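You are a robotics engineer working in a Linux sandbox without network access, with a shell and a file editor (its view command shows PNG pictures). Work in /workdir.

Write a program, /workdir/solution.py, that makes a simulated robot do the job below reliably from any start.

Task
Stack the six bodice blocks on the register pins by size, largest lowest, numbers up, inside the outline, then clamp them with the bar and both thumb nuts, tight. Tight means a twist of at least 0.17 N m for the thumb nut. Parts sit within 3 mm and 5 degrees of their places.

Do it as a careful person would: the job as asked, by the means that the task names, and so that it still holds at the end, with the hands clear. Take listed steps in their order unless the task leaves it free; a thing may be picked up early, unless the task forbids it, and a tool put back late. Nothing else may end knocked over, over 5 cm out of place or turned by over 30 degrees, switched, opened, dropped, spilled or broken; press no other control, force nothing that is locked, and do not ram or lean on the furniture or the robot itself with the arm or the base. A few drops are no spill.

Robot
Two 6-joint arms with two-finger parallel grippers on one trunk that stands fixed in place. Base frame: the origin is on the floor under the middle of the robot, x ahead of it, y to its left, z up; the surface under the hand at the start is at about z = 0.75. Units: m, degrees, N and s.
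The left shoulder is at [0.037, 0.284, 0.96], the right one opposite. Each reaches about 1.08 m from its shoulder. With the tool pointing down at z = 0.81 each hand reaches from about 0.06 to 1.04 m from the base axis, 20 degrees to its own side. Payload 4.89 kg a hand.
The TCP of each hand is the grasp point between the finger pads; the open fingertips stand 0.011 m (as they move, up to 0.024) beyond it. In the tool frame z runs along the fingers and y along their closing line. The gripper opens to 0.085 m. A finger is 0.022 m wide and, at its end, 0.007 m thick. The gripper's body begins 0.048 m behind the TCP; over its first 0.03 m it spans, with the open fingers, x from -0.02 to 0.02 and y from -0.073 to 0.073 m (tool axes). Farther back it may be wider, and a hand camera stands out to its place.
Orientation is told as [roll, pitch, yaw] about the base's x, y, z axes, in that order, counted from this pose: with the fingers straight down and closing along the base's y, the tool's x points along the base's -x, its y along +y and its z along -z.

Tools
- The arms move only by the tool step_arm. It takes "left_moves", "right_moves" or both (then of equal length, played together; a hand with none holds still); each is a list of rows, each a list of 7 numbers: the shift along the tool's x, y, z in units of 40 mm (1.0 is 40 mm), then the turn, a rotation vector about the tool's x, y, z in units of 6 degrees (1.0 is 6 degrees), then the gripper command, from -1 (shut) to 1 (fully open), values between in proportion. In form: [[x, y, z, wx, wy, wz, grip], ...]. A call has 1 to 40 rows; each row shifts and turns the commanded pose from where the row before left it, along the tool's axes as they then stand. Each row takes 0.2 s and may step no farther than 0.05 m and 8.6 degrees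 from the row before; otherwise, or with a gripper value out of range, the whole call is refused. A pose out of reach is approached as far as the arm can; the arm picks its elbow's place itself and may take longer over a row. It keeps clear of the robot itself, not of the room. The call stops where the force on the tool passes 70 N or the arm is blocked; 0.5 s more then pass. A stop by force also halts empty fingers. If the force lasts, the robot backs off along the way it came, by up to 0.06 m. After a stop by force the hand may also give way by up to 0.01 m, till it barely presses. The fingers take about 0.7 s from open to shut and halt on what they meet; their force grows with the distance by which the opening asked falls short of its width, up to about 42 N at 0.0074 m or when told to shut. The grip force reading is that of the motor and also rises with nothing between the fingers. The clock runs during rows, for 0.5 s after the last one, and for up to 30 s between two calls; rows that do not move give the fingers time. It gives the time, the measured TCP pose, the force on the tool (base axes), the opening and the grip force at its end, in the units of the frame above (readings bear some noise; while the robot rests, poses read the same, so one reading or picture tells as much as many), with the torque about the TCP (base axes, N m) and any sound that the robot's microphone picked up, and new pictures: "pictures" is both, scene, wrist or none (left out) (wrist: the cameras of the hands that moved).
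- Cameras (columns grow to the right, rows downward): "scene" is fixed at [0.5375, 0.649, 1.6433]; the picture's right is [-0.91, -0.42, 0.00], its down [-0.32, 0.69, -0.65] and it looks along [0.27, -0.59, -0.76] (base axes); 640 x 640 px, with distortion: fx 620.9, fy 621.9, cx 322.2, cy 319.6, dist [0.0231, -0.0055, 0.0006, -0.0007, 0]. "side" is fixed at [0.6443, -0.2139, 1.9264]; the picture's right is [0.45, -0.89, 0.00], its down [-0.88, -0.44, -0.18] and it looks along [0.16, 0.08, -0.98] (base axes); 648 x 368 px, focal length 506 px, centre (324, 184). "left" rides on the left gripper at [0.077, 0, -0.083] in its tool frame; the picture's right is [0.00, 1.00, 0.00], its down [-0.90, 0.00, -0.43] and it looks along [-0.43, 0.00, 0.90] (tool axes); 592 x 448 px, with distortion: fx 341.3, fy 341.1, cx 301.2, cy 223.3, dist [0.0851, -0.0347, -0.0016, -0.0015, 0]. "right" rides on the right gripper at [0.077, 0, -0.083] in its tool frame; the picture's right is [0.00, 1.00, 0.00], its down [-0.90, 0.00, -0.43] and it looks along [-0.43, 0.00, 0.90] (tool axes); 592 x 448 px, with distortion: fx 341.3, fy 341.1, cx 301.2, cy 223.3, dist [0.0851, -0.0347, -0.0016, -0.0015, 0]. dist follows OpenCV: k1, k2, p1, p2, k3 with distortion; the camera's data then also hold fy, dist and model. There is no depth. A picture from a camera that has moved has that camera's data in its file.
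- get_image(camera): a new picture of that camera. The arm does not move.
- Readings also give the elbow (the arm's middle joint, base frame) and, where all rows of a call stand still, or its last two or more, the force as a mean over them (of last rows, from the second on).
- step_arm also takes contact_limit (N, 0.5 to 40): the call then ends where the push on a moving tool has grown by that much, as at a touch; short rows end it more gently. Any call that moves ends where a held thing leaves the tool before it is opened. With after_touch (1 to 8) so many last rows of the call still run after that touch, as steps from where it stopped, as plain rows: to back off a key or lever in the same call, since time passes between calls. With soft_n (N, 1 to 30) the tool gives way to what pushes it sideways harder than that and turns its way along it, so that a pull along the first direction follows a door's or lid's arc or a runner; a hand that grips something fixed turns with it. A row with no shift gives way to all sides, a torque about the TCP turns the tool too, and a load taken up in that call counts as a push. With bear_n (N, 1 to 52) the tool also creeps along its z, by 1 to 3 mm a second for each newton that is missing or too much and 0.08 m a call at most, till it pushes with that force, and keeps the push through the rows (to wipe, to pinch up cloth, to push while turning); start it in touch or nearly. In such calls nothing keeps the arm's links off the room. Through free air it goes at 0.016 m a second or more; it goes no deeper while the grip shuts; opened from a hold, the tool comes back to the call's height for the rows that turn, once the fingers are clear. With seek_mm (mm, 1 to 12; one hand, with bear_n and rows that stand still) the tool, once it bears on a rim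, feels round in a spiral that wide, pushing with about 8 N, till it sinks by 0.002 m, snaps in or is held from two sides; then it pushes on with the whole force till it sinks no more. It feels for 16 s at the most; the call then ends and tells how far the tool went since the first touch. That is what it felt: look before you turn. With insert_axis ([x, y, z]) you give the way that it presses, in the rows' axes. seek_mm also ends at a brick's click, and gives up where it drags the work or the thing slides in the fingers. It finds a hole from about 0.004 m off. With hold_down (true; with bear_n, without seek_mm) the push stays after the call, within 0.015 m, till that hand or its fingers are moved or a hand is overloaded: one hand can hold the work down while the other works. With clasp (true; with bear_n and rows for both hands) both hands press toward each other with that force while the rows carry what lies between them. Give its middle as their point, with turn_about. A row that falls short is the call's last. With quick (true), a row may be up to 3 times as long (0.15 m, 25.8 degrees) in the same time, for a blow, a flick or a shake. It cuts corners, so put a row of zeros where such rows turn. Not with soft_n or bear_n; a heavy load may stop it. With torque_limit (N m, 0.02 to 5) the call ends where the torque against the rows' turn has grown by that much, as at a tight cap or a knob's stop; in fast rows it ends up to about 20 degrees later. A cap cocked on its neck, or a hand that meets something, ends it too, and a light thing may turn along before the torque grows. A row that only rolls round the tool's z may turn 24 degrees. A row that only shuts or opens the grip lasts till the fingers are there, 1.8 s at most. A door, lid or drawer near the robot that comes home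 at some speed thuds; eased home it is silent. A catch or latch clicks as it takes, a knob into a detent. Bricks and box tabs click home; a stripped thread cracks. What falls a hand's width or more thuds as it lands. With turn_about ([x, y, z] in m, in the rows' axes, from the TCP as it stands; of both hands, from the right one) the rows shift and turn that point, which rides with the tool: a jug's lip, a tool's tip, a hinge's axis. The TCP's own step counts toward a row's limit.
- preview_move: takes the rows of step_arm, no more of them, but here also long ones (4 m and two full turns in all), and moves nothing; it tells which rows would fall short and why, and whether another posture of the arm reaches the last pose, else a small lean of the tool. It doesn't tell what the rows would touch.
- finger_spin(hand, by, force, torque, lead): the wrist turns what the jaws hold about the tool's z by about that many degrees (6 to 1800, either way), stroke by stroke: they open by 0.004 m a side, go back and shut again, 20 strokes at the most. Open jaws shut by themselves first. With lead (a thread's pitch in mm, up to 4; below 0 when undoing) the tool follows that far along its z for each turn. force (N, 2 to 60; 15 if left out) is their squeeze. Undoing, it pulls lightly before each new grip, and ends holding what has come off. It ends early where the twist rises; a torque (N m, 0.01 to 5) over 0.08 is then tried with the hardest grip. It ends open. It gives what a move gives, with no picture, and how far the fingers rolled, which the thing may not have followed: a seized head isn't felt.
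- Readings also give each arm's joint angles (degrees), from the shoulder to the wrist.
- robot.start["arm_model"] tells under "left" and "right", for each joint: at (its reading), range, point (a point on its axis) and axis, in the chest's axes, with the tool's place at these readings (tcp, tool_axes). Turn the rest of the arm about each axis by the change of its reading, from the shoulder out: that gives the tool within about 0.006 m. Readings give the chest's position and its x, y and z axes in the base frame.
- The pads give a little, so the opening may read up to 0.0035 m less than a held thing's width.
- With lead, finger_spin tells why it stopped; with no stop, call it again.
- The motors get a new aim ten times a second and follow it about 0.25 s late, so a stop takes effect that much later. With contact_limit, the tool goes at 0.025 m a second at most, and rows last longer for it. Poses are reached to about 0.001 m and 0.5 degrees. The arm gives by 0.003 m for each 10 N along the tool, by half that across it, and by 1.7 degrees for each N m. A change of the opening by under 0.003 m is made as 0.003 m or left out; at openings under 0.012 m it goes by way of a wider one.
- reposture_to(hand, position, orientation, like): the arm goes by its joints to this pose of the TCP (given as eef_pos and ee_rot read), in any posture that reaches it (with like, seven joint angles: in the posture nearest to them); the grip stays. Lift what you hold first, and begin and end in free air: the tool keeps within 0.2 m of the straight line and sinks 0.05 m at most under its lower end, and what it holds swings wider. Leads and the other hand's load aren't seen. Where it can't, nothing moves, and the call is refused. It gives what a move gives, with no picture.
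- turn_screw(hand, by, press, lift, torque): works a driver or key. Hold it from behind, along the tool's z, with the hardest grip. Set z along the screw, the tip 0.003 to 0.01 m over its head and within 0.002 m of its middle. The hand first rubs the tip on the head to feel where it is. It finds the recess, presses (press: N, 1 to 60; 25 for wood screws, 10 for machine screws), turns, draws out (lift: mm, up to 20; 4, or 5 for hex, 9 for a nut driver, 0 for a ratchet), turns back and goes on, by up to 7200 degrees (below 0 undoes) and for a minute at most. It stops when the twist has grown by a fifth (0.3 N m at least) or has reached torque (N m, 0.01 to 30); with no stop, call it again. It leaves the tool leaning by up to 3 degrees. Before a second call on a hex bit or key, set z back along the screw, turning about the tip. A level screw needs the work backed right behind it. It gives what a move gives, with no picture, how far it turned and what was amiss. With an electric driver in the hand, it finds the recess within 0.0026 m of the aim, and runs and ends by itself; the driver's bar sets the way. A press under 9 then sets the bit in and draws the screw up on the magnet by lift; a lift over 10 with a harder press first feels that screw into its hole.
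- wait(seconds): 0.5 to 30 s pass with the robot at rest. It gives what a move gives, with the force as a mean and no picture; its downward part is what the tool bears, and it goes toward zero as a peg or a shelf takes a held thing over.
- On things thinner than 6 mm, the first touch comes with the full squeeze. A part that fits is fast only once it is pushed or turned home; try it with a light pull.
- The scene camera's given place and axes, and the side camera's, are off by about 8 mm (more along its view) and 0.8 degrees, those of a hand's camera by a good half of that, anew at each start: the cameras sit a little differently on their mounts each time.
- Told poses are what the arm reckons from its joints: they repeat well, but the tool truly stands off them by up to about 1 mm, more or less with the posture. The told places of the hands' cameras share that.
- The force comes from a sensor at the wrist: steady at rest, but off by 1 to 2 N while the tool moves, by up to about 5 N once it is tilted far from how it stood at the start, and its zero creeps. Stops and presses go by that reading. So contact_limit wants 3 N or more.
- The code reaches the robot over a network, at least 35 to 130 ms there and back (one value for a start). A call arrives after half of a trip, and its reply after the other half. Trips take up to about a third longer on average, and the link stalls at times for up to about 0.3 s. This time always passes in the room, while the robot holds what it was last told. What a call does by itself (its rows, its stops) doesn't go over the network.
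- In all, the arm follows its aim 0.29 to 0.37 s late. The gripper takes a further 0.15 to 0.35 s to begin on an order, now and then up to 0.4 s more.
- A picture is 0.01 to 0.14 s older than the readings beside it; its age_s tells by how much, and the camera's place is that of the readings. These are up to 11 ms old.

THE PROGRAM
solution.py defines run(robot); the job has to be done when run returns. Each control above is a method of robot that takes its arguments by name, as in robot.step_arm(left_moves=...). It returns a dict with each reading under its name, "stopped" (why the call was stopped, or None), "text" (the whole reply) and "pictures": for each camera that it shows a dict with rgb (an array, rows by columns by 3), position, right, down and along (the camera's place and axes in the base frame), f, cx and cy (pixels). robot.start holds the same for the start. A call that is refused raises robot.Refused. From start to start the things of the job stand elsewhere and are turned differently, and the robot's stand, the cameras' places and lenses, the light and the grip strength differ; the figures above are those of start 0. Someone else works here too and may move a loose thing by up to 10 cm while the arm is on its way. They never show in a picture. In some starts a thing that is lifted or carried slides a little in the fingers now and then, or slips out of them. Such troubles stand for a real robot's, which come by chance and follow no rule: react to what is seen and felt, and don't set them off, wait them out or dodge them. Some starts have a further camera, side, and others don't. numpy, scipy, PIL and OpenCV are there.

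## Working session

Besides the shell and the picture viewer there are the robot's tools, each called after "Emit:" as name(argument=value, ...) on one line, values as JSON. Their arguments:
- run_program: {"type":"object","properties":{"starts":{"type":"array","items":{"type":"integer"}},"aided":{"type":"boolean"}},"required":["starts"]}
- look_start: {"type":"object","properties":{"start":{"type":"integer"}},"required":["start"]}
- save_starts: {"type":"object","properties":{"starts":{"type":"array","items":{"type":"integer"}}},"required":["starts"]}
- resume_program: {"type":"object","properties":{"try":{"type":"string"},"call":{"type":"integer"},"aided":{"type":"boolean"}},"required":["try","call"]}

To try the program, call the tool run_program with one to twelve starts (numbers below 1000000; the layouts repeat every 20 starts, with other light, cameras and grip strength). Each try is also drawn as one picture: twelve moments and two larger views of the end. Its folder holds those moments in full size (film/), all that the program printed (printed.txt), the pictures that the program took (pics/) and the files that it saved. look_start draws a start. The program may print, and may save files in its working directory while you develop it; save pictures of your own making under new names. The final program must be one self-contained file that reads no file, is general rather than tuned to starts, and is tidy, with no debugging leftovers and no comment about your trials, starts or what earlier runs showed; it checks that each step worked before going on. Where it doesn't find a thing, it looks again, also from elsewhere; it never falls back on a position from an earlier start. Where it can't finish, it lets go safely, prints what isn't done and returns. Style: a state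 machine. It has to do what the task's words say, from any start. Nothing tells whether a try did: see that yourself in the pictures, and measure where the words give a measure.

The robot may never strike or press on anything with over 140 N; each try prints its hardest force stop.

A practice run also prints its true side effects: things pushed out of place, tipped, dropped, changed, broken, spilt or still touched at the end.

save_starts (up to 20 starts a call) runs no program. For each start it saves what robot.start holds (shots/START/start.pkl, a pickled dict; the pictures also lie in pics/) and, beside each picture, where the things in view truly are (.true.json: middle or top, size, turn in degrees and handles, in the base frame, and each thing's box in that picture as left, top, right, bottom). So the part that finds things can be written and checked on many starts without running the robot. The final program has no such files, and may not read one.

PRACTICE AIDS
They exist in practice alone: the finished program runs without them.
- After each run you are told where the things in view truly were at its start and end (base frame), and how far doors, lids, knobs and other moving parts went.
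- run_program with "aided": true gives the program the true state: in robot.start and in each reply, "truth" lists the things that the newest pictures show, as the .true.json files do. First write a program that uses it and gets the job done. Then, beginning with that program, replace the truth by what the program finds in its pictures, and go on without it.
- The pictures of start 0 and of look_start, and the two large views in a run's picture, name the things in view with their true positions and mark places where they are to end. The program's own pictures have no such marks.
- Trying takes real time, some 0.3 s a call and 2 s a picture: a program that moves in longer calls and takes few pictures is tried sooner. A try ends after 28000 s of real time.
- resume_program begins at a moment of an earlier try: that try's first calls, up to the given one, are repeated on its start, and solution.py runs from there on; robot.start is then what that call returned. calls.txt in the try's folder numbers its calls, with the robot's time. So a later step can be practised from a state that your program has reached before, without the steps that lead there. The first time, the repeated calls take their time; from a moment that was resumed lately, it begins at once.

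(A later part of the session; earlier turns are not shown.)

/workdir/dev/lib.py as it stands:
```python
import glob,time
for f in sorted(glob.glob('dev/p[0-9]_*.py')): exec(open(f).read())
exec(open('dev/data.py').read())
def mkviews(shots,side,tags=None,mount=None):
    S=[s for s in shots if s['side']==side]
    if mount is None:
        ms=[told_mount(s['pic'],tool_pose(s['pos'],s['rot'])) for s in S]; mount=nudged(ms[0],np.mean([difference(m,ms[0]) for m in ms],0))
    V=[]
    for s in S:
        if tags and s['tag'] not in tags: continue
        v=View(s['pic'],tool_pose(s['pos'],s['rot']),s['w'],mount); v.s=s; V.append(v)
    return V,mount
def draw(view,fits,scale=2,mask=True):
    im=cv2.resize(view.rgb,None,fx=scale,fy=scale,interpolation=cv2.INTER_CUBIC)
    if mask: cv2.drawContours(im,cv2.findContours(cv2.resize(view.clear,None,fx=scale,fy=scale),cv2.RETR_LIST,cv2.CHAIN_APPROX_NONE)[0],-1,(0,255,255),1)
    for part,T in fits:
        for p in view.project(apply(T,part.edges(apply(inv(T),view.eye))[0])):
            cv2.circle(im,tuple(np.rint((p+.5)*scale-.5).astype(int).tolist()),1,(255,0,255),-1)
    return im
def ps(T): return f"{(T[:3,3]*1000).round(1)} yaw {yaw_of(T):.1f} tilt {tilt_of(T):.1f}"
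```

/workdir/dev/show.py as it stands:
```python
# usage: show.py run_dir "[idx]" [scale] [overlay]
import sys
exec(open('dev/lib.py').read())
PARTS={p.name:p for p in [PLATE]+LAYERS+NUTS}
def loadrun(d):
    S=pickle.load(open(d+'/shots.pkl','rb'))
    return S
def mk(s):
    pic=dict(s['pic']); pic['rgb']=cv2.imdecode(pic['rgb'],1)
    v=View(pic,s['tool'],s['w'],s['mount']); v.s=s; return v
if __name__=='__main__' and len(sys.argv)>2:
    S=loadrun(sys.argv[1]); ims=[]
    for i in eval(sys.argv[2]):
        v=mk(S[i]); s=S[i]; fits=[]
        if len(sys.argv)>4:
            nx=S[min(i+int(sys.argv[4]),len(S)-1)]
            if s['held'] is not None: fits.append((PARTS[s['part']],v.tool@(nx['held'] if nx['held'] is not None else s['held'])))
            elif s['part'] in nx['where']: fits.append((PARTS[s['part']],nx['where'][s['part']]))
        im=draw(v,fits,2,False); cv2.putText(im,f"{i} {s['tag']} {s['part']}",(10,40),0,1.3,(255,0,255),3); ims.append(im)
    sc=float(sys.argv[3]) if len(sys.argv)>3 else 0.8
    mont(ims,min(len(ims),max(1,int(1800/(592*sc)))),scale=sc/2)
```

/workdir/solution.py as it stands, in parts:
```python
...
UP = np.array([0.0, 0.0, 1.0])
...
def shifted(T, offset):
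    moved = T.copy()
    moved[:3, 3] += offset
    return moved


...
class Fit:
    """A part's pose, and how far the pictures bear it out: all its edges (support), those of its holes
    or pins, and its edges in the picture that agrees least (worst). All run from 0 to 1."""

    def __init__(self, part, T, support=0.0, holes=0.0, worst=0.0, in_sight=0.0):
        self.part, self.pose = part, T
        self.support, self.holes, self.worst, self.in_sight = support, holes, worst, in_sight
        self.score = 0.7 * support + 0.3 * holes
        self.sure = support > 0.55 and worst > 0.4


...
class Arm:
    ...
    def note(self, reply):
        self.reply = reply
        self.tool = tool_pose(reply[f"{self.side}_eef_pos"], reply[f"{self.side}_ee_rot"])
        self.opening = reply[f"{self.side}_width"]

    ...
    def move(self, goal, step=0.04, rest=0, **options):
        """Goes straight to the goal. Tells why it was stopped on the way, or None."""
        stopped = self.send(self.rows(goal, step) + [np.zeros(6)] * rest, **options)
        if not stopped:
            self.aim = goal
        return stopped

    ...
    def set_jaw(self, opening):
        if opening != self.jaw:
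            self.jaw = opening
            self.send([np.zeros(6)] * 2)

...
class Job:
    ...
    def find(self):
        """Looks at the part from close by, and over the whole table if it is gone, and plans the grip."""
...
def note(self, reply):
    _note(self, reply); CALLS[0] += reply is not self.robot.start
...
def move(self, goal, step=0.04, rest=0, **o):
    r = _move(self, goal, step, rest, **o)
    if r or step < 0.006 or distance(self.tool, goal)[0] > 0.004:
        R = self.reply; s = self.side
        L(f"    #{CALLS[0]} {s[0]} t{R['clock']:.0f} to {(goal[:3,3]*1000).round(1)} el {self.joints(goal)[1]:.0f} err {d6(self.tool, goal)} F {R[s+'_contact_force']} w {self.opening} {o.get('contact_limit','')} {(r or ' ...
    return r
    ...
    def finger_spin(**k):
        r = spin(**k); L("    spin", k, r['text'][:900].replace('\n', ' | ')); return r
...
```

```bash
cd /workdir; rm -rf runs/010_start0/pics; grep -E " 16 | 4 $| 4 stop|best_fit.*\[[0-9]+\] " runs/010_start0/log.txt | grep -v "^[A-Z]" | grep -v "fit block 16 \[.*,"| cut -c1-165; sed -n '/FIND first/,$p' runs/010_start0/log.txt | cut -c1-175 | head -24
```

```text
       block 16 [798.  -39.9 772.1] yaw -91.5 tilt 0.4 
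    best_fit block 18 [31] sup 0.82 h 0.60 w 0.82 vis 0.85 [857.4 181.  875.7] yaw -93.9 tilt 0.2 d [ 0.  -0.   0.4 -0.1 -0.  -0.2]
    best_fit block 18 [32] sup 0.77 h 0.68 w 0.77 vis 0.85 [832.4 102.3 833.3] yaw -93.9 tilt 0.2 d [-0.   0.   0.2 -0.1  0.1 -0. ]
    #47 l t119 to [850.5  90.8 831.2] el 45 err [ 0.1  0.3  0.1 -0.3  0.2  0.2] F [-0.1, 0.0, 0.1] w 0.0601 4 
    #48 l t123 to [850.5  90.8 785.3] el 47 err [ 0.6  0.3 -0.1 -0.3  0.2  0.2] F [0.2, 0.1, -0.2] w 0.0601 16 
    best_fit block 16 [40] sup 0.87 h 0.81 w 0.87 vis 0.85 [856.8 180.5 875.2] yaw -93.6 tilt 0.7 d [-0.3  0.3  0.   0.3 -0.5  0. ]
    best_fit block 16 [41] sup 0.85 h 0.73 w 0.85 vis 0.85 [833.2 101.9 832.4] yaw -93.6 tilt 0.1 d [-0.2  0.   0.2 -0.1  0.1 -0.1]
    #72 l t164 to [850.4  91.7 831.2] el 45 err [-0.3 -0.1 -0.1 -0.1 -0.1 -0. ] F [0.0, 0.2, -0.4] w 0.0567 4 
    #73 l t167 to [850.4  91.7 791.7] el 47 err [-0.3  0.   0.2 -0.1 -0.1 -0. ] F [0.6, 0.0, 0.2] w 0.0567 16 
    best_fit block 14 [49] sup 0.90 h 0.81 w 0.90 vis 0.84 [857.1 180.1 873.5] yaw -93.4 tilt 0.2 d [ 0.1  0.3  0.5 -0.1 -0.1  0.1]
    best_fit block 14 [50] sup 0.91 h 0.79 w 0.91 vis 0.84 [833.  102.9 832.2] yaw -93.4 tilt 0.2 d [-0.   0.   0.2  0.1  0.2 -0. ]
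    #97 l t208 to [848.4  92.4 831.4] el 46 err [-0.2 -0.5 -0.4 -0.2  0.2  0.2] F [0.2, 0.0, 0.1] w 0.054 4 
    #98 l t211 to [848.4  92.4 797.8] el 48 err [ 0.2 -0.1  0.6  0.1 -0.   0.2] F [-0.2, 0.3, 2.0] w 0.054 16 
    best_fit block 12 [58] sup 0.87 h 0.93 w 0.87 vis 0.84 [796.8 135.6 873.2] yaw -94.0 tilt 0.4 d [-0.  -0.6  0.5 -0.2  0.4 -0.1]
    best_fit block 12 [59] sup 0.87 h 0.96 w 0.87 vis 0.84 [834.  102.1 831.2] yaw -93.4 tilt 0.4 d [-0.1  0.   0.2  0.5  0.   0.1]
    #124 r t258 to [845.2  93.3 832. ] el 16 err [-0.3 -0.5  0.2  0.2  0.4 -0.3] F [0.3, 0.5, 0.3] w 0.0508 4 
    #125 r t260 to [845.2  93.3 805.5] el 19 err [ 0.  -0.4  0.6  0.2  0.4 -0.3] F [-0.1, 0.2, 0.6] w 0.0508 16 
    best_fit block 10 [67] sup 0.86 h 0.79 w 0.86 vis 0.82 [857.5 178.8 873. ] yaw -93.2 tilt 0.5 d [ 0.3  0.2  0.1  0.3 -0.4  0.2]
    best_fit block 10 [68] sup 0.89 h 0.84 w 0.89 vis 0.82 [834.  102.9 832.4] yaw -93.8 tilt 2.6 d [ 1.7 -0.  -0.3 -0.6 -2.4 -0.1]
    #150 l t309 to [845.8  94.1 832.5] el 43 err [ 0.3  0.  -0.5 -0.1  0.   0.1] F [0.1, 0.0, 0.0] w 0.0481 4 
    #151 l t311 to [845.8  94.1 811.6] el 44 err [-0.3 -0.3  0.3  0.  -0.1  0.1] F [0.3, -0.1, 1.1] w 0.0481 16 
    best_fit block 8 [76] sup 0.89 h 0.91 w 0.89 vis 0.80 [859.9 177.5 872.2] yaw -93.2 tilt 4.9 d [ 3.1  0.3  0.1 -0.8 -4.9  0. ]
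    best_fit block 8 [77] sup 0.87 h 0.92 w 0.87 vis 0.78 [835.  101.4 833.2] yaw -92.5 tilt 4.0 d [ 2.5 -0.3  1.  -0.1 -4.   0.7]
    #181 l t368 to [839.4  95.3 831.5] el 48 err [-0.3  0.2 -0.4  0.3 -0.  -0.2] F [0.1, 0.0, 0.1] w 0.0447 4 
    #182 l t370 to [839.4  95.3 817.6] el 49 err [-0.1  0.2  0.6  0.2 -0.1 -0.2] F [-0.3, -0.3, 1.8] w 0.0447 16 
    best_fit clamp bar [85] sup 0.81 h 0.83 w 0.81 vis 0.60 [857.9 171.  870.8] yaw -94.3 tilt 0.6 d [ 0.7 -0.  -1.7  0.5  0.4 -0.5]
    best_fit clamp bar [86] sup 0.77 h 0.68 w 0.77 vis 0.60 [832.3 102.2 835.6] yaw -93.7 tilt 1.2 d [-0.9  0.1  1.3 -0.3  1.   0.1]
    #207 l t415 to [832.9 102.  836.2] el 54 err [-0.1  0.1  0.2 -0.1 -0.2  0.3] F [-0.5, 0.1, 0.0] w 0.016 4 
    #208 l t417 to [832.9 102.  826.2] el 54 err [ 0.1  0.1  4.3 -0.1 -0.   0.2] F [-1.0, 0.4, 7.8] w 0.016 16 
    #210 l t419 to [832.9 102.6 826.2] el 54 err [ 0.3  0.2  0.3 -0.1 -0.2  0.2] F [-2.0, -0.9, 1.7] w 0.016 16 
    best_fit first thumb nut [102] sup 0.92 h 0.99 w 0.92 vis 0.64 [839.  169.1 870.7] yaw -93.1 tilt 5.0 d [-0.3  0.3  1.4 -0.9  0.3  0.1]
    best_fit first thumb nut [103] sup 0.86 h 0.98 w 0.86 vis 0.64 [804.7 104.9 839.4] yaw -93.2 tilt 0.4 d [-0.3  0.1  0.3  0.1  0.4 -0. ]
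    #252 l t514 to [804.8 103.8 841.4] el 66 err [-0.1 -0.   6.  -0.  -0.1 -0.2] F [-0.7, 0.0, 0.1] w 0.0239 4 stopped in row 6 (left hand): the force on the tool ch
    best_fit first thumb nut [105] sup 0.92 h 0.99 w 0.92 vis 0.64 [840.6 168.6 872.2] yaw -93.2 tilt 5.6 d [ 0.  -0.  -0.  -0.1 -0.2  0. ]
    best_fit first thumb nut [106] sup 0.81 h 0.98 w 0.81 vis 0.63 [805.7 104.5 838.6] yaw -93.2 tilt 1.0 d [-0.3  0.  -1.5  0.2 -1.2 -0. ]
    #262 l t527 to [805.5 104.  843.3] el 64 err [ 0.8 -0.2  6.5 -0.1 -0.1 -0.2] F [-0.1, 0.4, 0.2] w 0.0235 4 stopped in row 6 (left hand): the force on the tool ch
    best_fit first thumb nut [108] sup 0.91 h 0.97 w 0.91 vis 0.63 [840.7 167.7 870.9] yaw -93.4 tilt 4.0 d [ 0.2 -0.1 -0.2 -0.  -0.5 -0. ]
    best_fit first thumb nut [109] sup 0.77 h 0.96 w 0.77 vis 0.63 [805.8 103.8 839.8] yaw -93.4 tilt 0.6 d [ 0.  -0.  -0.1 -0.1  0.5  0. ]
    #271 l t539 to [805.2 103.9 843.6] el 64 err [-0.  -0.1  5.5 -0.1 -0.1  0.1] F [-0.7, 0.7, 0.2] w 0.0235 4 stopped in row 7 (left hand): the force on the tool ch
    best_fit first thumb nut [111] sup 0.91 h 0.98 w 0.91 vis 0.63 [840.8 168.6 870.3] yaw -93.8 tilt 3.9 d [ 0.1 -0.  -0.   0.2 -0.5 -0. ]
    best_fit first thumb nut [112] sup 0.80 h 0.98 w 0.80 vis 0.63 [805.9 104.  840. ] yaw -93.8 tilt 0.8 d [-0.2  0.1  0.2  0.   0.5  0. ]
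    #280 l t551 to [805.4 103.8 843.4] el 64 err [-0.3  0.4  5.4 -0.1 -0.   0.2] F [-0.2, 0.7, -0.8] w 0.0235 4 stopped in row 7 (left hand): the force on the tool c
    #286 l t560 to [ 733.1 -165.8  775.6] el 39 err [-1.   0.4 13.6 -0.  -0.1  0. ] F [-0.2, 0.3, 0.8] w 0.0235 4 stopped in row 11 (left hand): the force on the too
FIND first thumb nut #217 t430
    fit_nut first thumb nut [89, 90, 91, 92] sup 0.88 h 0.96 w 0.85 vis 1.00 [705.2 -73.6 773.5] yaw 90.0 tilt 1.0 d [0. 0. 0. 0. 0. 0.]
    plan left rpy [  1.  -1. -30.] grip [   0.    0. -120.] [ 0.   0.  15.4] joints [-28.  62.  -2.] rest False cpu 1.8
PICK first thumb nut #223 t452
    #225 r t458 to [ 480.  -500.1 1059.8] el 112 err [-3.8  1.6  0.3  0.1  0.1 -0.4] F [0.0, 0.5, 0.0] w 0.0853  
    fit first thumb nut [93, 94] sup 0.39 h 0.46 w 0.01 vis 1.00 [705.6 -73.5 772.9] yaw 90.2 tilt 0.9 d [ 0.4  0.1 -0.6  0.1  0.1  0.2]
FIND first thumb nut #229 t467
    fit_nut first thumb nut [95, 96, 97, 98] sup 0.83 h 0.86 w 0.65 vis 1.00 [ 733.9 -165.2  773.6] yaw -119.9 tilt 2.8 d [0. 0. 0. 0. 0. 0.]
    plan left rpy [  3.  -4. -40.] grip [ 0. -5. 80.] [-0.3 -1.7 15. ] joints [-33.  41.  -7.] rest False cpu 1.6
PICK first thumb nut #236 t486
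    fit first thumb nut [99, 100] sup 0.76 h 0.92 w 0.74 vis 1.00 [ 734.  -165.4  773.2] yaw -118.9 tilt 2.6 d [ 0.2 -0.2 -0.4 -0.1  0.3  1. ]
    #242 l t499 to [ 732.4 -165.   788.2] el 40 err [-0.1  0.1 -0.6 -0.1  0.   0.1] F [-0.5, 0.2, -0.2] w 0.0376 5 
PLACE first thumb nut #245 t504
    fit register plate [101, 102] sup 0.83 h 0.67 w 0.79 vis 0.88 [833.1 102.5 765.5] yaw -93.5 tilt 0.0 d [ 0.1  0.1 -0.2  0.   0.   0.1]
    best_fit first thumb nut [102] sup 0.92 h 0.99 w 0.92 vis 0.64 [839.  169.1 870.7] yaw -93.1 tilt 5.0 d [-0.3  0.3  1.4 -0.9  0.3  0.1]
    fit register plate [101, 102, 103] sup 0.84 h 0.68 w 0.80 vis 0.88 [833.  102.4 765.6] yaw -93.4 tilt 0.0 d [-0. -0.  0.  0.  0.  0.]
    best_fit first thumb nut [103] sup 0.86 h 0.98 w 0.86 vis 0.64 [804.7 104.9 839.4] yaw -93.2 tilt 0.4 d [-0.3  0.1  0.3  0.1  0.4 -0. ]
    #250 l t511 to [804.8 103.8 850.4] el 66 err [ 0.5 -0.7 -0.3  0.1 -0.2 -0.2] F [-0.2, 0.3, -0.7] w 0.0239  
    #251 l t512 to [804.8 103.8 849.4] el 66 err [ 0.3  0.2 -0.4  0.1 -0.2 -0.2] F [-0.3, 0.0, -0.5] w 0.0239  
    #252 l t514 to [804.8 103.8 841.4] el 66 err [-0.1 -0.   6.  -0.  -0.1 -0.2] F [-0.7, 0.0, 0.1] w 0.0239 4 stopped in row 6 (left hand): the force on the tool changed by a
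    #253 l t515 to [804.8 103.8 852.4] el 66 err [-0.2 -0.  -0.1  0.4  0.1  0.3] F [-0.1, 0.4, -1.1] w 0.0239  
PLACE first thumb nut #253 t515
    fit register plate [104, 105] sup 0.85 h 0.67 w 0.83 vis 0.88 [833.1 102.5 766. ] yaw -93.5 tilt 0.0 d [ 0.   0.   0.4  0.   0.  -0.1]
    best_fit first thumb nut [105] sup 0.92 h 0.99 w 0.92 vis 0.64 [840.6 168.6 872.2] yaw -93.2 tilt 5.6 d [ 0.  -0.  -0.  -0.1 -0.2  0. ]
```

```bash
cd /workdir; grep -n -i -A14 "nutpre" runs/006_start0/printed.txt | cut -c1-260; tail -22 runs/006_start0/solution.py; python3 dev/show.py runs/010_start0 "[100,101,102,103,106,109]" 0.9 1
```

```text
73:nutpre l t 108.9 [0.7162, 0.1082, 0.7776] [0.1, 0.2, 89.9] F [0.4, -0.1, 0.2] T [0.0, 0.07, 0.01] w 0.0397 0.1 None
74-jaw 0.0000 l t 110.3 [0.7162, 0.1082, 0.7776] [0.1, 0.3, 89.9] F [0.1, 0.0, 0.4] T [0.0, 0.05, 0.01] w 0.0239 41.6 None
75- [0.7162 0.1082 0.8576] l t 111.4 [0.7157, 0.1075, 0.8572] [0.2, 0.2, 89.9] F [0.3, 0.0, -0.9] T [0.01, 0.04, 0.0] w 0.0239 41.7 None
76-nutheld l t 112.5 [0.7159, 0.1074, 0.8573] [0.1, 0.2, 89.9] F [0.3, -0.3, -0.7] T [0.06, 0.04, 0.0] w 0.0239 41.6 None
77- [0.8062 0.1041 0.857 ] l t 115.5 [0.8056, 0.1042, 0.8578] [0.1, -0.1, 0.0] F [-0.1, 0.3, -0.3] T [-0.04, -0.02, -0.01] w 0.0239 42.0 None
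78- [0.8062 0.1041 0.851 ] l t 116.6 [0.8067, 0.1041, 0.8508] [0.2, -0.2, 0.2] F [0.2, 0.0, -0.4] T [-0.01, 0.01, 0.0] w 0.0239 42.2 None
79- [0.8062 0.1041 0.851 ] l t 117.7 [0.8068, 0.1041, 0.8507] [0.0, 0.3, -0.3] F [0.0, 0.2, -0.5] T [-0.03, 0.02, 0.01] w 0.0239 42.5 None
80-nutover l t 118.7 [0.8068, 0.1041, 0.8507] [0.0, 0.3, -0.3] F [0.2, 0.1, -0.5] T [-0.01, 0.03, 0.0] w 0.0239 41.6 None
81-down [0.8062 0.1041 0.825 ] l t 121.1 [0.8062, 0.1039, 0.8434] [0.0, 0.3, -0.3] F [-0.2, -0.2, 0.5] T [0.06, 0.02, 0.02] w 0.0239 41.5 stopped in row 9 (left hand): the force on the tool changed by as much as was asked; the commanded pose now lies on the ro
82-nutdown l t 122.2 [0.8062, 0.1039, 0.8434] [0.0, 0.3, -0.3] F [0.0, -0.1, 0.2] T [0.04, -0.01, 0.02] w 0.0239 41.9 None
83-clock: 151.3
84-left_eef_pos: [0.8063, 0.104, 0.843]
85-left_ee_rot: [-0.4, 0.3, -0.1]
86-left_contact_force: [0.1, 0.0, -0.5]
87-left_mean force: [0.14, -0.03, -0.35]
    L.go([0.755,0.40,0.83],grip=1)
    o=[0.83846,0.33134];yaw=-91.7
    g=at(o,yaw,0.0102,0.018)
    L.go([*g,0.83],[0,0,yaw+90]); L.jaw(0.072)
    settle(L,[*g,0.7877],[0,0,yaw+90]); snap(L,'pre')
    L.jaw(0); snap(L,'grip')
    L.rel([0,0,0.07]); snap(L,'held')
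    P=[0.8332,0.1025];py=-93.4
    g=at(P,py,0.0102,0.018)
    L.go([*g,0.857],[0,0,py+90]); settle(L,[*g,0.8445],[0,0,py+90]); snap(L,'over')
    L.go([*g,0.775],step=0.003,contact_limit=5,tag='down'); snap(L,'down')
    L.jaw(0.072); L.rel([0,0,0.09]); snap(L,'after')
    # nut
    n=[0.7163,0.1078]
    L.go([*n,0.86],[0,0,90]); L.jaw(0.04); settle(L,[*n,0.7775],[0,0,90]); snap(L,'nutpre')
    L.jaw(0); L.rel([0,0,0.08]); snap(L,'nutheld')
    g=at(P,py,0,-0.027)
    L.go([*g,0.857],[0,0,0]); settle(L,[*g,0.851],[0,0,0]); snap(L,'nutover')
    L.go([*g,0.825],step=0.001,contact_limit=5,tag='down'); snap(L,'nutdown')
    r=robot.finger_spin(hand='left',by=360,lead=1.0); print(r['text']); print(r.keys()); L.last=r
    L.grip=r['left_width']/0.085*2-1; snap(L,'spun')
    pickle.dump(shots,open('shots.pkl','wb'))
```

View /workdir/v/a.png

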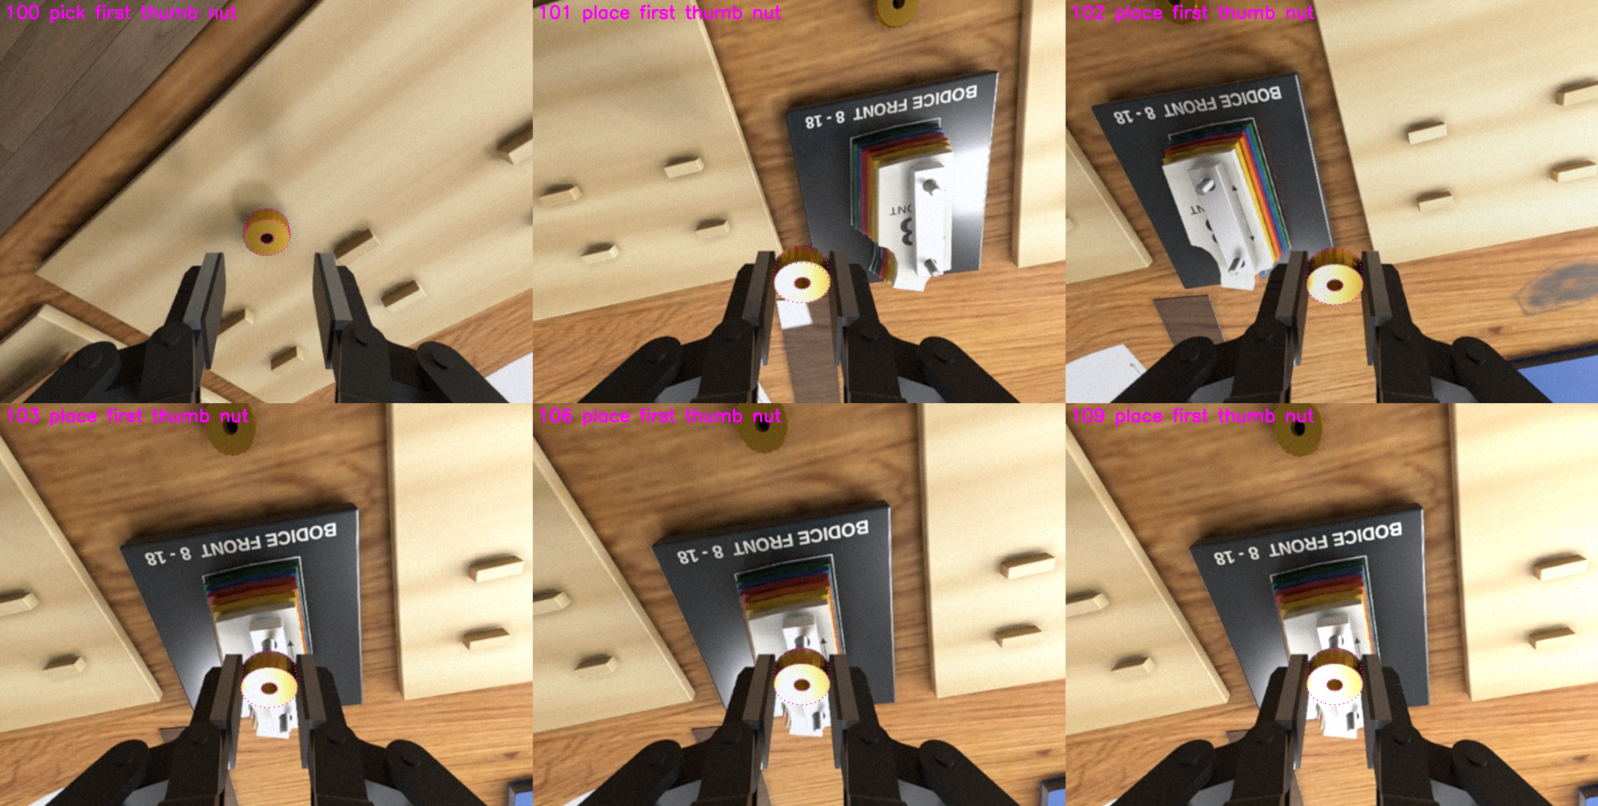

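```bash
cd /workdir; cat > dev/exp_head.py <<'E'

class XArm(Arm):
    def __init__(self, robot, side, jaw):
        self.robot, self.side = robot, side
        self.sign = 1 if side == "left" else -1
        self.root = np.array([0.06, 0.42*self.sign, 0.96]); self.note(robot.start); self.aim, self.jaw = self.tool, jaw; self.mount=np.eye(4)
    def show(self, tag=''):
        R=self.reply; s=self.side
        print(tag, R['clock'], R[s+'_eef_pos'], R[s+'_ee_rot'], 'F', R.get(s+'_mean force', R[s+'_contact_force']), 'T', R[s+'_torque'], R[s+'_width'], R[s+'_grip_force'], R['stopped'])
E
cat dev/p[123]_*.py dev/exp_head.py > solution.py; cat >> solution.py <<'E'
def run(robot):
    a=XArm(robot,'left',0); a.show('start'); T=a.tool
    for z in np.arange(0.8485,0.8405,-0.001):
        a.move(shifted(T,UP*(z-T[2,3])),rest=2); a.show('z %.4f'%z)
    a.move(shifted(T,UP*(0.8445-T[2,3])),rest=2); a.show('relax')
    a.set_jaw(0.038); a.show('open')
    for i in range(2):
        r=robot.finger_spin(hand='left',by=1800,lead=1.0,torque=0.25); a.note(r); a.show('spin'); print(r['text'][r['text'].find('chest axes'):]); print({k:v for k,v in r.items() if 'right' not in k and 'left' not in k and k not in('text','pictures')})
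E
```

```text
(no output)
```

Emit:
resume_program(try="runs/010_start0", call=251)

```text
start 0: the program ran to its end; ended at 653 s after 13 calls; force stops 0; side effects: none; picture: runs/011_start0/film.png
truly, at the start (base frame, m): register plate middle [0.835, 0.092, 0.785], turned -94.0 degrees; bodice block middle [0.849, 0.32, 0.77], turned -92.0 degrees; bodice block middle [0.808, -0.05, 0.77], turned -91.0 degrees; bodice block middle [0.85, 0.232, 0.77], turned -88.0 degrees; bodice block middle [0.808, -0.233, 0.77], turned -90.0 degrees; bodice block middle [0.844, 0.417, 0.77], turned -87.0 degrees; bodice block middle [0.806, -0.138, 0.77], turned -86.0 degrees; clamp bar middle [0.743, 0.279, 0.771], turned 1.0 degrees; thumb nut middle [0.716, 0.107, 0.757], turned 68.0 degrees; thumb nut middle [0.705, -0.074, 0.766], turned -105.0 degrees; top rail middle [0.738, -0.425, 0.772], turned -90.0 degrees; binding reel middle [0.841, -0.342, 0.786], turned 0.0 degrees; nut parts board middle [0.778, -0.142, 0.758], turned -89.0 degrees; binding reel middle [0.841, -0.396, 0.786], turned 0.0 degrees; binding reel middle [0.841, -0.45, 0.786], turned 0.0 degrees; reel parts board middle [0.798, -0.45, 0.758], turned -90.0 degrees
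truly, at the end (base frame, m): register plate middle [0.835, 0.092, 0.785], turned -94.0 degrees; bodice block middle [0.843, 0.091, 0.769], turned -93.0 degrees; bodice block middle [0.842, 0.092, 0.775], turned -93.0 degrees; bodice block middle [0.842, 0.092, 0.781], turned -94.0 degrees; bodice block middle [0.842, 0.094, 0.787], turned -94.0 degrees; bodice block middle [0.841, 0.094, 0.793], turned -94.0 degrees; bodice block middle [0.841, 0.095, 0.799], turned -93.0 degrees; clamp bar middle [0.833, 0.102, 0.806], turned -93.0 degrees; thumb nut middle [0.716, 0.107, 0.757], turned 68.0 degrees; thumb nut middle [0.806, 0.103, 0.818], turned 119.0 degrees; bar parts board middle [0.817, 0.321, 0.758], turned -89.0 degrees; nut parts board middle [0.778, -0.142, 0.758], turned -89.0 degrees; top rail middle [0.738, -0.425, 0.772], turned -90.0 degrees; end knob middle [0.738, -0.568, 0.769], turned -90.0 degrees; back pattern piece middle [1.119, -0.13, 0.751], its own corners [[0.966, -0.076, 0.75], [1.032, -0.257, 0.75], [1.335, -0.088, 0.753], [1.335, -0.063, 0.753]], 100% lying open; grading ruler middle [1.172, -0.029, 0.751], turned -98.0 degrees
start 512.5 [0.8047, 0.1041, 0.849] [0.9, -5.7, -13.6] F [-0.3, 0.0, -0.5] T [-0.04, -0.05, 0.01] 0.0239 41.8 None
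z 0.8485 513.7 [0.8047, 0.1041, 0.849] [0.9, -5.7, -13.6] F [-0.2, 0.12, -0.47] T [-0.04, -0.05, 0.02] 0.0239 41.7 None
z 0.8475 515.0 [0.8049, 0.1042, 0.8479] [0.9, -5.7, -13.6] F [-0.33, 0.12, -0.4] T [-0.06, -0.04, 0.01] 0.0239 42.1 None
z 0.8465 516.2 [0.8046, 0.1041, 0.8475] [0.8, -5.7, -13.6] F [-1.01, -0.11, 1.78] T [-0.05, -0.03, 0.01] 0.0239 41.8 None
z 0.8455 517.5 [0.8041, 0.1042, 0.8442] [0.8, -5.6, -13.6] F [-1.62, 0.42, -1.97] T [-0.05, 0.02, -0.02] 0.0239 41.5 None
z 0.8445 518.8 [0.8041, 0.1042, 0.8443] [0.9, -5.7, -13.6] F [-0.75, 0.51, -0.82] T [-0.09, -0.01, -0.02] 0.0239 41.3 None
z 0.8435 520.0 [0.8041, 0.1042, 0.8438] [0.9, -5.7, -13.6] F [-0.31, 0.36, 0.85] T [-0.07, -0.02, -0.01] 0.0239 41.5 None
z 0.8425 521.3 [0.8041, 0.1042, 0.8438] [0.8, -5.7, -13.6] F [-0.06, 0.33, 2.06] T [-0.09, 0.01, -0.01] 0.0239 42.2 None
z 0.8415 522.5 [0.8041, 0.1042, 0.8438] [0.8, -5.7, -13.6] F [-0.39, 0.56, 3.91] T [-0.1, 0.01, -0.02] 0.0239 41.4 None
z 0.8405 523.8 [0.8041, 0.1042, 0.8438] [0.8, -5.7, -13.6] F [-0.88, 0.74, 5.75] T [-0.09, 0.01, -0.01] 0.0239 41.7 None
relax 525.0 [0.804, 0.1042, 0.8438] [0.9, -5.7, -13.6] F [0.01, 0.35, 0.39] T [-0.08, 0.0, -0.01] 0.0239 41.0 None
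open 526.5 [0.805, 0.1042, 0.8443] [1.3, -5.4, -13.6] F [-0.61, 0.42, -0.56] T [-0.09, -0.07, -0.01] 0.0384 0.0 None
spin 591.2 [0.8042, 0.1045, 0.8423] [2.6, 5.2, -162.9] F [-0.62, 0.4, -0.37] T [-0.08, -0.11, 0.0] 0.0357 0.1 None
chest axes: [[1.0, 0.0, 0.0], [0.0, 1.0, 0.0], [0.0, 0.0, 1.0]]
fingers rolled: 1050.0
strokes: 7
{'stopped': None, 'clock': 591.2, 'chest position': [-0.0, -0.0001, 0.9598], 'chest axes': [[1.0, 0.0, 0.0], [0.0, 1.0, 0.0], [0.0, 0.0, 1.0]], 'fingers rolled': 1050.0, 'strokes': 7}
spin 653.1 [0.8042, 0.1044, 0.8401] [3.1, 5.1, -162.9] F [-0.19, 0.49, -0.11] T [-0.08, -0.01, -0.02] 0.0357 0.1 None
chest axes: [[1.0, 0.0, 0.0], [0.0, 1.0, 0.0], [0.0, 0.0, 1.0]]
fingers rolled: 900.0
strokes: 6
{'stopped': None, 'clock': 653.1, 'chest position': [-0.0, -0.0001, 0.9598], 'chest axes': [[1.0, 0.0, 0.0], [0.0, 1.0, 0.0], [0.0, 0.0, 1.0]], 'fingers rolled': 900.0, 'strokes': 6}
```

```bash
cd /workdir && ls && ls runs && wc -l dev/p*.py && cat build.sh && cat dev/p1_geometry.py
```

```text
__pycache__
build.sh
dev
pics
runs
shots
solution.py
start0
summ.py
v
002_start0
003_start0
004_start0
005_start0
006_start0
007_start21
007_start23
007_start26
007_start34
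007_start35
007_start36
008_start0
009_start0
010_start0
011_start0
  318 dev/p1_geometry.py
  369 dev/p2_vision.py
  143 dev/p3_arm.py
  504 dev/p4_job.py
 1334 total
#!/bin/sh
cd /workdir; cat dev/p[0-9]_*.py > solution.py
[ "$1" = final ] || cat dev/debug.py >> solution.py
python3 -m py_compile solution.py && wc -l solution.py
"""Stacks six graded bodice blocks on the register pins and clamps them with the bar and two nuts.

Everything is found with the hand cameras, which are first calibrated on whatever texture they see.
The work itself is the state machine in Job. Lengths are in metres, angles in degrees, and poses are
4 x 4 matrices in the base frame.
"""
import itertools
from collections import Counter, namedtuple
from enum import Enum, auto

import cv2
import numpy as np
from scipy.optimize import least_squares
from scipy.spatial.transform import Rotation

MM = 0.001
UP = np.array([0.0, 0.0, 1.0])
TABLE_Z = 0.75
BOARD_Z = TABLE_Z + 9 * MM


# ---------------------------------------------------------------------------------------------
# Poses
# ---------------------------------------------------------------------------------------------

def pose(position=(0, 0, 0), rpy=(0, 0, 0)):
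    T = np.eye(4)
    T[:3, :3] = Rotation.from_euler("xyz", rpy, degrees=True).as_matrix()
    T[:3, 3] = position
    return T


TOOL_DOWN = np.diag([-1.0, 1.0, -1.0, 1.0])


def tool_pose(position, rpy):
    return pose(position, rpy) @ TOOL_DOWN


def tool_rpy(T):
    return Rotation.from_matrix((T @ TOOL_DOWN)[:3, :3]).as_euler("xyz", degrees=True)


def inv(T):
    return np.linalg.inv(T)


def apply(T, points):
    return np.asarray(points) @ T[:3, :3].T + T[:3, 3]


def shifted(T, offset):
    moved = T.copy()
    moved[:3, 3] += offset
    return moved


def raised(T, height):
    """T lifted to this height, unless it is higher already."""
    return shifted(T, UP * max(0.0, height - T[2, 3]))


def backed(T, length):
    """The tool pose T drawn back along its fingers."""
    return shifted(T, -length * T[:3, 2])


def nudged(T, change):
    """T shifted by change[:3] and turned about its own origin by the rotation vector change[3:]."""
    moved = shifted(T, change[:3])
    moved[:3, :3] = Rotation.from_rotvec(change[3:]).as_matrix() @ T[:3, :3]
    return moved


def difference(A, B):
    """The change that nudges B into A."""
    return np.r_[A[:3, 3] - B[:3, 3], Rotation.from_matrix(A[:3, :3] @ B[:3, :3].T).as_rotvec()]


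def distance(A, B):
    """How far two poses are apart: (metres, degrees)."""
    change = difference(A, B)
    return np.linalg.norm(change[:3]), np.degrees(np.linalg.norm(change[3:]))


def gap(A, B):
    """The horizontal distance between two poses."""
    return np.linalg.norm(A[:2, 3] - B[:2, 3])


def yaw_of(T):
    return np.degrees(np.arctan2(T[1, 0], T[0, 0]))


def tilt_of(T):
    return np.degrees(np.arccos(np.clip(T[2, 2], -1, 1)))


def levelled(T):
    return pose(T[:3, 3], (0, 0, yaw_of(T)))


def unit(v):
    return v / np.maximum(np.linalg.norm(v, axis=-1, keepdims=True), 1e-12)


def wrap(angle):
    return (angle + 180) % 360 - 180


# ---------------------------------------------------------------------------------------------
# The parts. Each has its origin on its top face, midway between its holes or pins, with z up.
# edges(eye) gives the points, tangents and kinds of the edges to be seen from that eye point.
# ---------------------------------------------------------------------------------------------

RIM, CREASE, FOOT, LINE, HOLE, PIN = range(6)
BRIGHTER_INSIDE = np.array([0, 1, -1, 0, -1, 0])
PINS = np.array([[0, -27, 0], [0, 27, 0]]) * MM
PIN_HEIGHT = 54 * MM
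PIN_RADIUS = 3 * MM


def trace(corners, z=0.0, spacing=2.5 * MM):
    """Points and tangents along a closed polygon."""
    points, tangents = [], []
    for a, b in zip(corners, np.roll(corners, -1, axis=0)):
        n = max(1, int(np.linalg.norm(b - a) / spacing))
        for share in (np.arange(n) + 1) / (n + 1):
            points.append([*(a + share * (b - a)), z])
            tangents.append([*unit(b - a), 0])
    return np.array(points), np.array(tangents)


def circle(centre, radius, n):
    angle = 2 * np.pi * np.arange(n) / n
    cos, sin = np.cos(angle), np.sin(angle)
    return centre + radius * np.c_[cos, sin, 0 * cos], np.c_[-sin, cos, 0 * cos]


def flanks(centre, radius, heights, eye):
    """The two outline edges of an upright cylinder."""
    to_eye = eye[:2] - centre[:2]
    bearing = np.arctan2(to_eye[1], to_eye[0])
    half = np.arccos(min(1.0, radius / max(np.linalg.norm(to_eye), 1e-9)))
    points = [centre + [radius * np.cos(a), radius * np.sin(a), z]
              for a in (bearing - half, bearing + half) for z in heights]
    return np.array(points), np.tile(UP, (len(points), 1))


def gather(*groups):
    return (np.vstack([g[0] for g in groups]), np.vstack([g[1] for g in groups]),
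            np.concatenate([np.full(len(g[0]), g[2]) for g in groups]))


def rectangle(x0, y0, x1, y1):
    return np.array([[x0, y0], [x1, y0], [x1, y1], [x0, y1]]) * MM


# The room taken by the two battens that a flat part lies on at first.
Stand = namedtuple("Stand", "outline thickness")


class Slab:
    """A flat part with a polygon for its outline and two holes for the pins."""

    def __init__(self, name, outline, thickness, hole_radius):
        self.name, self.outline, self.thickness = name, outline, thickness
        self.rim = trace(outline)
        self.holes = [circle(pin, hole_radius, 16) + (HOLE,) for pin in PINS]
        self.middle = np.r_[(outline.min(0) + outline.max(0)) / 2, -thickness / 2]

    def edges(self, eye):
        points, tangents = self.rim
        sight = eye - points
        wall = np.sum(np.cross(tangents, UP) * sight, axis=1) * self.thickness / np.sum(sight ** 2, axis=1)
        rim, crease, foot = wall < 0.001, wall > 0.008, wall >= 0.001
        return gather((points[rim], tangents[rim], RIM), (points[crease], tangents[crease], CREASE),
                      (points[foot] - UP * self.thickness, tangents[foot], FOOT), *self.holes)

    def pattern(self):
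        return gather(trace(self.outline, spacing=5 * MM) + (RIM,), *[(p[::4], t[::4], k) for p, t, k in self.holes])


class Block(Slab):
    SHAPE = np.array([[0, 0], [0.45, 0], [0.897, 0.019], [0.997, 0.558], [0.878, 0.583], [0.787, 0.638],
                      [0.748, 0.718], [0.767, 0.82], [0.848, 0.927], [0.398, 0.997], [0.373, 0.929],
                      [0.299, 0.877], [0.165, 0.841], [0, 0.831]])
    usual_z = BOARD_Z + 14 * MM
    stand = Stand(rectangle(-11, -27, 21, 37), 8 * MM)

    def __init__(self, size, hue):
        self.hue = hue
        grade = (size - 8) / 2
        outline = self.SHAPE * [45 + 3 * grade, 98 + 4 * grade] - [16 + 0.74 * grade, 40.75 + 1.42 * grade]
        super().__init__(f"block {size}", outline * MM, 6 * MM, 3.45 * MM)
        left, (right, underarm) = self.outline[0, 0], self.outline[3]
        self.width = right - left
        self.grip_point = np.array([(left + right) / 2, underarm, 0])


class Bar(Slab):
    usual_z = BOARD_Z + 16 * MM
    stand = Stand(rectangle(-4, -25, 4, 25), 8 * MM)

    def __init__(self):
        super().__init__("clamp bar", rectangle(-7.8, -36.8, 7.8, 36.8), 8 * MM, 3.75 * MM)
        self.width = 16 * MM
        self.grip_point = np.zeros(3)


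class Plate:
    """The register plate with its drawn outline and its two pins."""
    name = "register plate"
    thickness = 16 * MM
    usual_z = TABLE_Z + thickness
    outline = rectangle(-54.8, -71.8, 74.8, 77.8)
    middle = np.r_[outline.mean(0), -thickness / 2]
    DRAWING = np.array([[-21.7, -50.5], [6.7, -50.5], [34.9, -48.1], [41.2, 18.0], [33.4, 21.1], [27.9, 27.8],
                        [25.4, 37.4], [26.6, 49.4], [31.7, 63.3], [3.5, 71.7], [1.7, 63.2], [-2.7, 57.1],
                        [-10.9, 52.8], [-21.7, 51.5]]) * MM

    def __init__(self, loaded=False, top_pins=(0, 1)):
        self.loaded, self.top_pins = loaded, top_pins
        self.rim = trace(self.outline, -1.2 * MM, 5 * MM)
        self.drawing = trace(self.DRAWING)

    def edges(self, eye):
        def facing(points, tangents):
            return np.sum(np.cross(tangents, UP) * (eye - points), axis=1) / eye[2]

        far = facing(*self.rim) < 0
        bare = facing(*self.drawing) > (-0.1 if self.loaded else -np.inf)
        pins = [flanks(PINS[i], PIN_RADIUS, np.arange(45, 53) * MM, eye) + (PIN,) for i in self.top_pins]
        return gather((self.rim[0][far], self.rim[1][far], RIM),
                      (self.drawing[0][bare], self.drawing[1][bare], LINE), *pins)

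    def pattern(self):
        return gather(trace(self.outline, spacing=12 * MM) + (RIM,), trace(self.DRAWING, spacing=7 * MM) + (LINE,))


class Nut:
    """A thumb nut: a knurled head on a narrower collar."""
    thickness, head, radius, collar, bore = np.array([14, 9.5, 11.2, 7, 3.1]) * MM
    width = 24 * MM
    usual_z = BOARD_Z + 5 * MM
    middle = np.array([0, 0, -head / 2])
    outline = circle(0, radius, 12)[0][:, :2]

    def __init__(self, name):
        self.name = name

    def inside(self, points, margin=0.3 * MM):
        r, z = np.linalg.norm(points[..., :2], axis=-1), points[..., 2]
        return (z < -margin) & (((z > margin - self.head) & (r < self.radius - margin))
                                | ((z > margin - self.thickness) & (r < self.collar - margin)))

    def edges(self, eye):
        axis = np.zeros(3)
        points, tangents, kinds = gather(
            circle(axis, self.radius, 36) + (RIM,),
            circle(-UP * self.head, self.radius, 36) + (RIM,),
            circle(-UP * self.thickness, self.collar, 20) + (RIM,),
            circle(axis, self.bore, 14) + (HOLE,),
            circle(-UP * self.thickness, self.bore, 14) + (HOLE,),
            flanks(axis, self.radius, np.array([-2, -4, -6, -8]) * MM, eye) + (RIM,),
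            flanks(axis, self.collar, np.array([-11.3, -12.7]) * MM, eye) + (RIM,))
        steps = np.array([1, 2, 3, 5, 7, 10, 14, 18, 22])[:, None, None] * MM
        seen = ~self.inside(points + steps * unit(eye - points)).any(axis=0)
        if np.hypot(*eye[:2]) < 0.25 * abs(eye[2]):
            seen &= tangents[:, 2] == 0
        return points[seen], tangents[seen], kinds[seen]


BLOCKS = [Block(size, hue) for size, hue in ((18, 147), (16, 280), (14, 31), (12, 58), (10, 93), (8, None))]
BAR, PLATE = Bar(), Plate()
LAYERS = BLOCKS + [BAR]
NUTS = [Nut("first thumb nut"), Nut("second thumb nut")]
NUT = NUTS[0]


def seat_height(part):
    """How high the top of a layer lies above the plate when it is in its place."""
    return sum(layer.thickness for layer in LAYERS[:LAYERS.index(part) + 1])


def centre(part, T):
    return apply(T, part.middle)


def corners(part, T):
    """The top and the bottom ring of a part's outline."""
    return [apply(T, np.c_[part.outline, np.full(len(part.outline), z)]) for z in (0, -part.thickness)]


def fingertip(opening):
    """How far the fingertips stand beyond the TCP at this opening."""
    return np.interp(opening / MM, [0, 16, 24, 32, 45, 60.5, 70.3, 85.3],
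                     [23.7, 24, 23.6, 23.2, 21.5, 18.8, 16, 10.8]) * MM


def finger_hulls(opening):
    """Point clouds in the tool frame whose convex hulls cover the two fingers."""
    half, tip = opening / 2, fingertip(opening)
    sections = [(tip, 0.012, half - 0.001, half + 0.009), (tip - 0.03, 0.014, half - 0.001, half + 0.016),
                (tip - 0.04, 0.02, half - 0.001, half + 0.03), (-0.05, 0.02, min(half, 0.012), 0.07)]
    rings = [[(x, y, z) for x in (-dx, dx) for y in (y0, y1)] for z, dx, y0, y1 in sections]
    return [np.array(a + b) * [1, side, 1] for a, b in zip(rings, rings[1:]) for side in (-1, 1)]



def hand_points(opening):
    """Points that fill the fingers, the gripper's body and the camera, in the tool frame."""
    half, tip = opening / 2 / MM, fingertip(opening) / MM
    boxes = [(-11, 11, half, half + 7, tip - 15, tip), (-12, 12, half, half + 14, tip - 35, tip - 15),
             (-20, 20, 0, half + 30, -48, tip - 42), (-38, 38, 0, 73, -110, -55), (40, 112, 0, 28, -120, -68)]
    axes = [[np.linspace(a, b, 2 + int((b - a) / 8)) for a, b in zip(box[::2], box[1::2])] for box in boxes]
    points = np.vstack([list(itertools.product(*box)) for box in axes]) * MM
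    return np.vstack([points, points * [1, -1, 1]])
```

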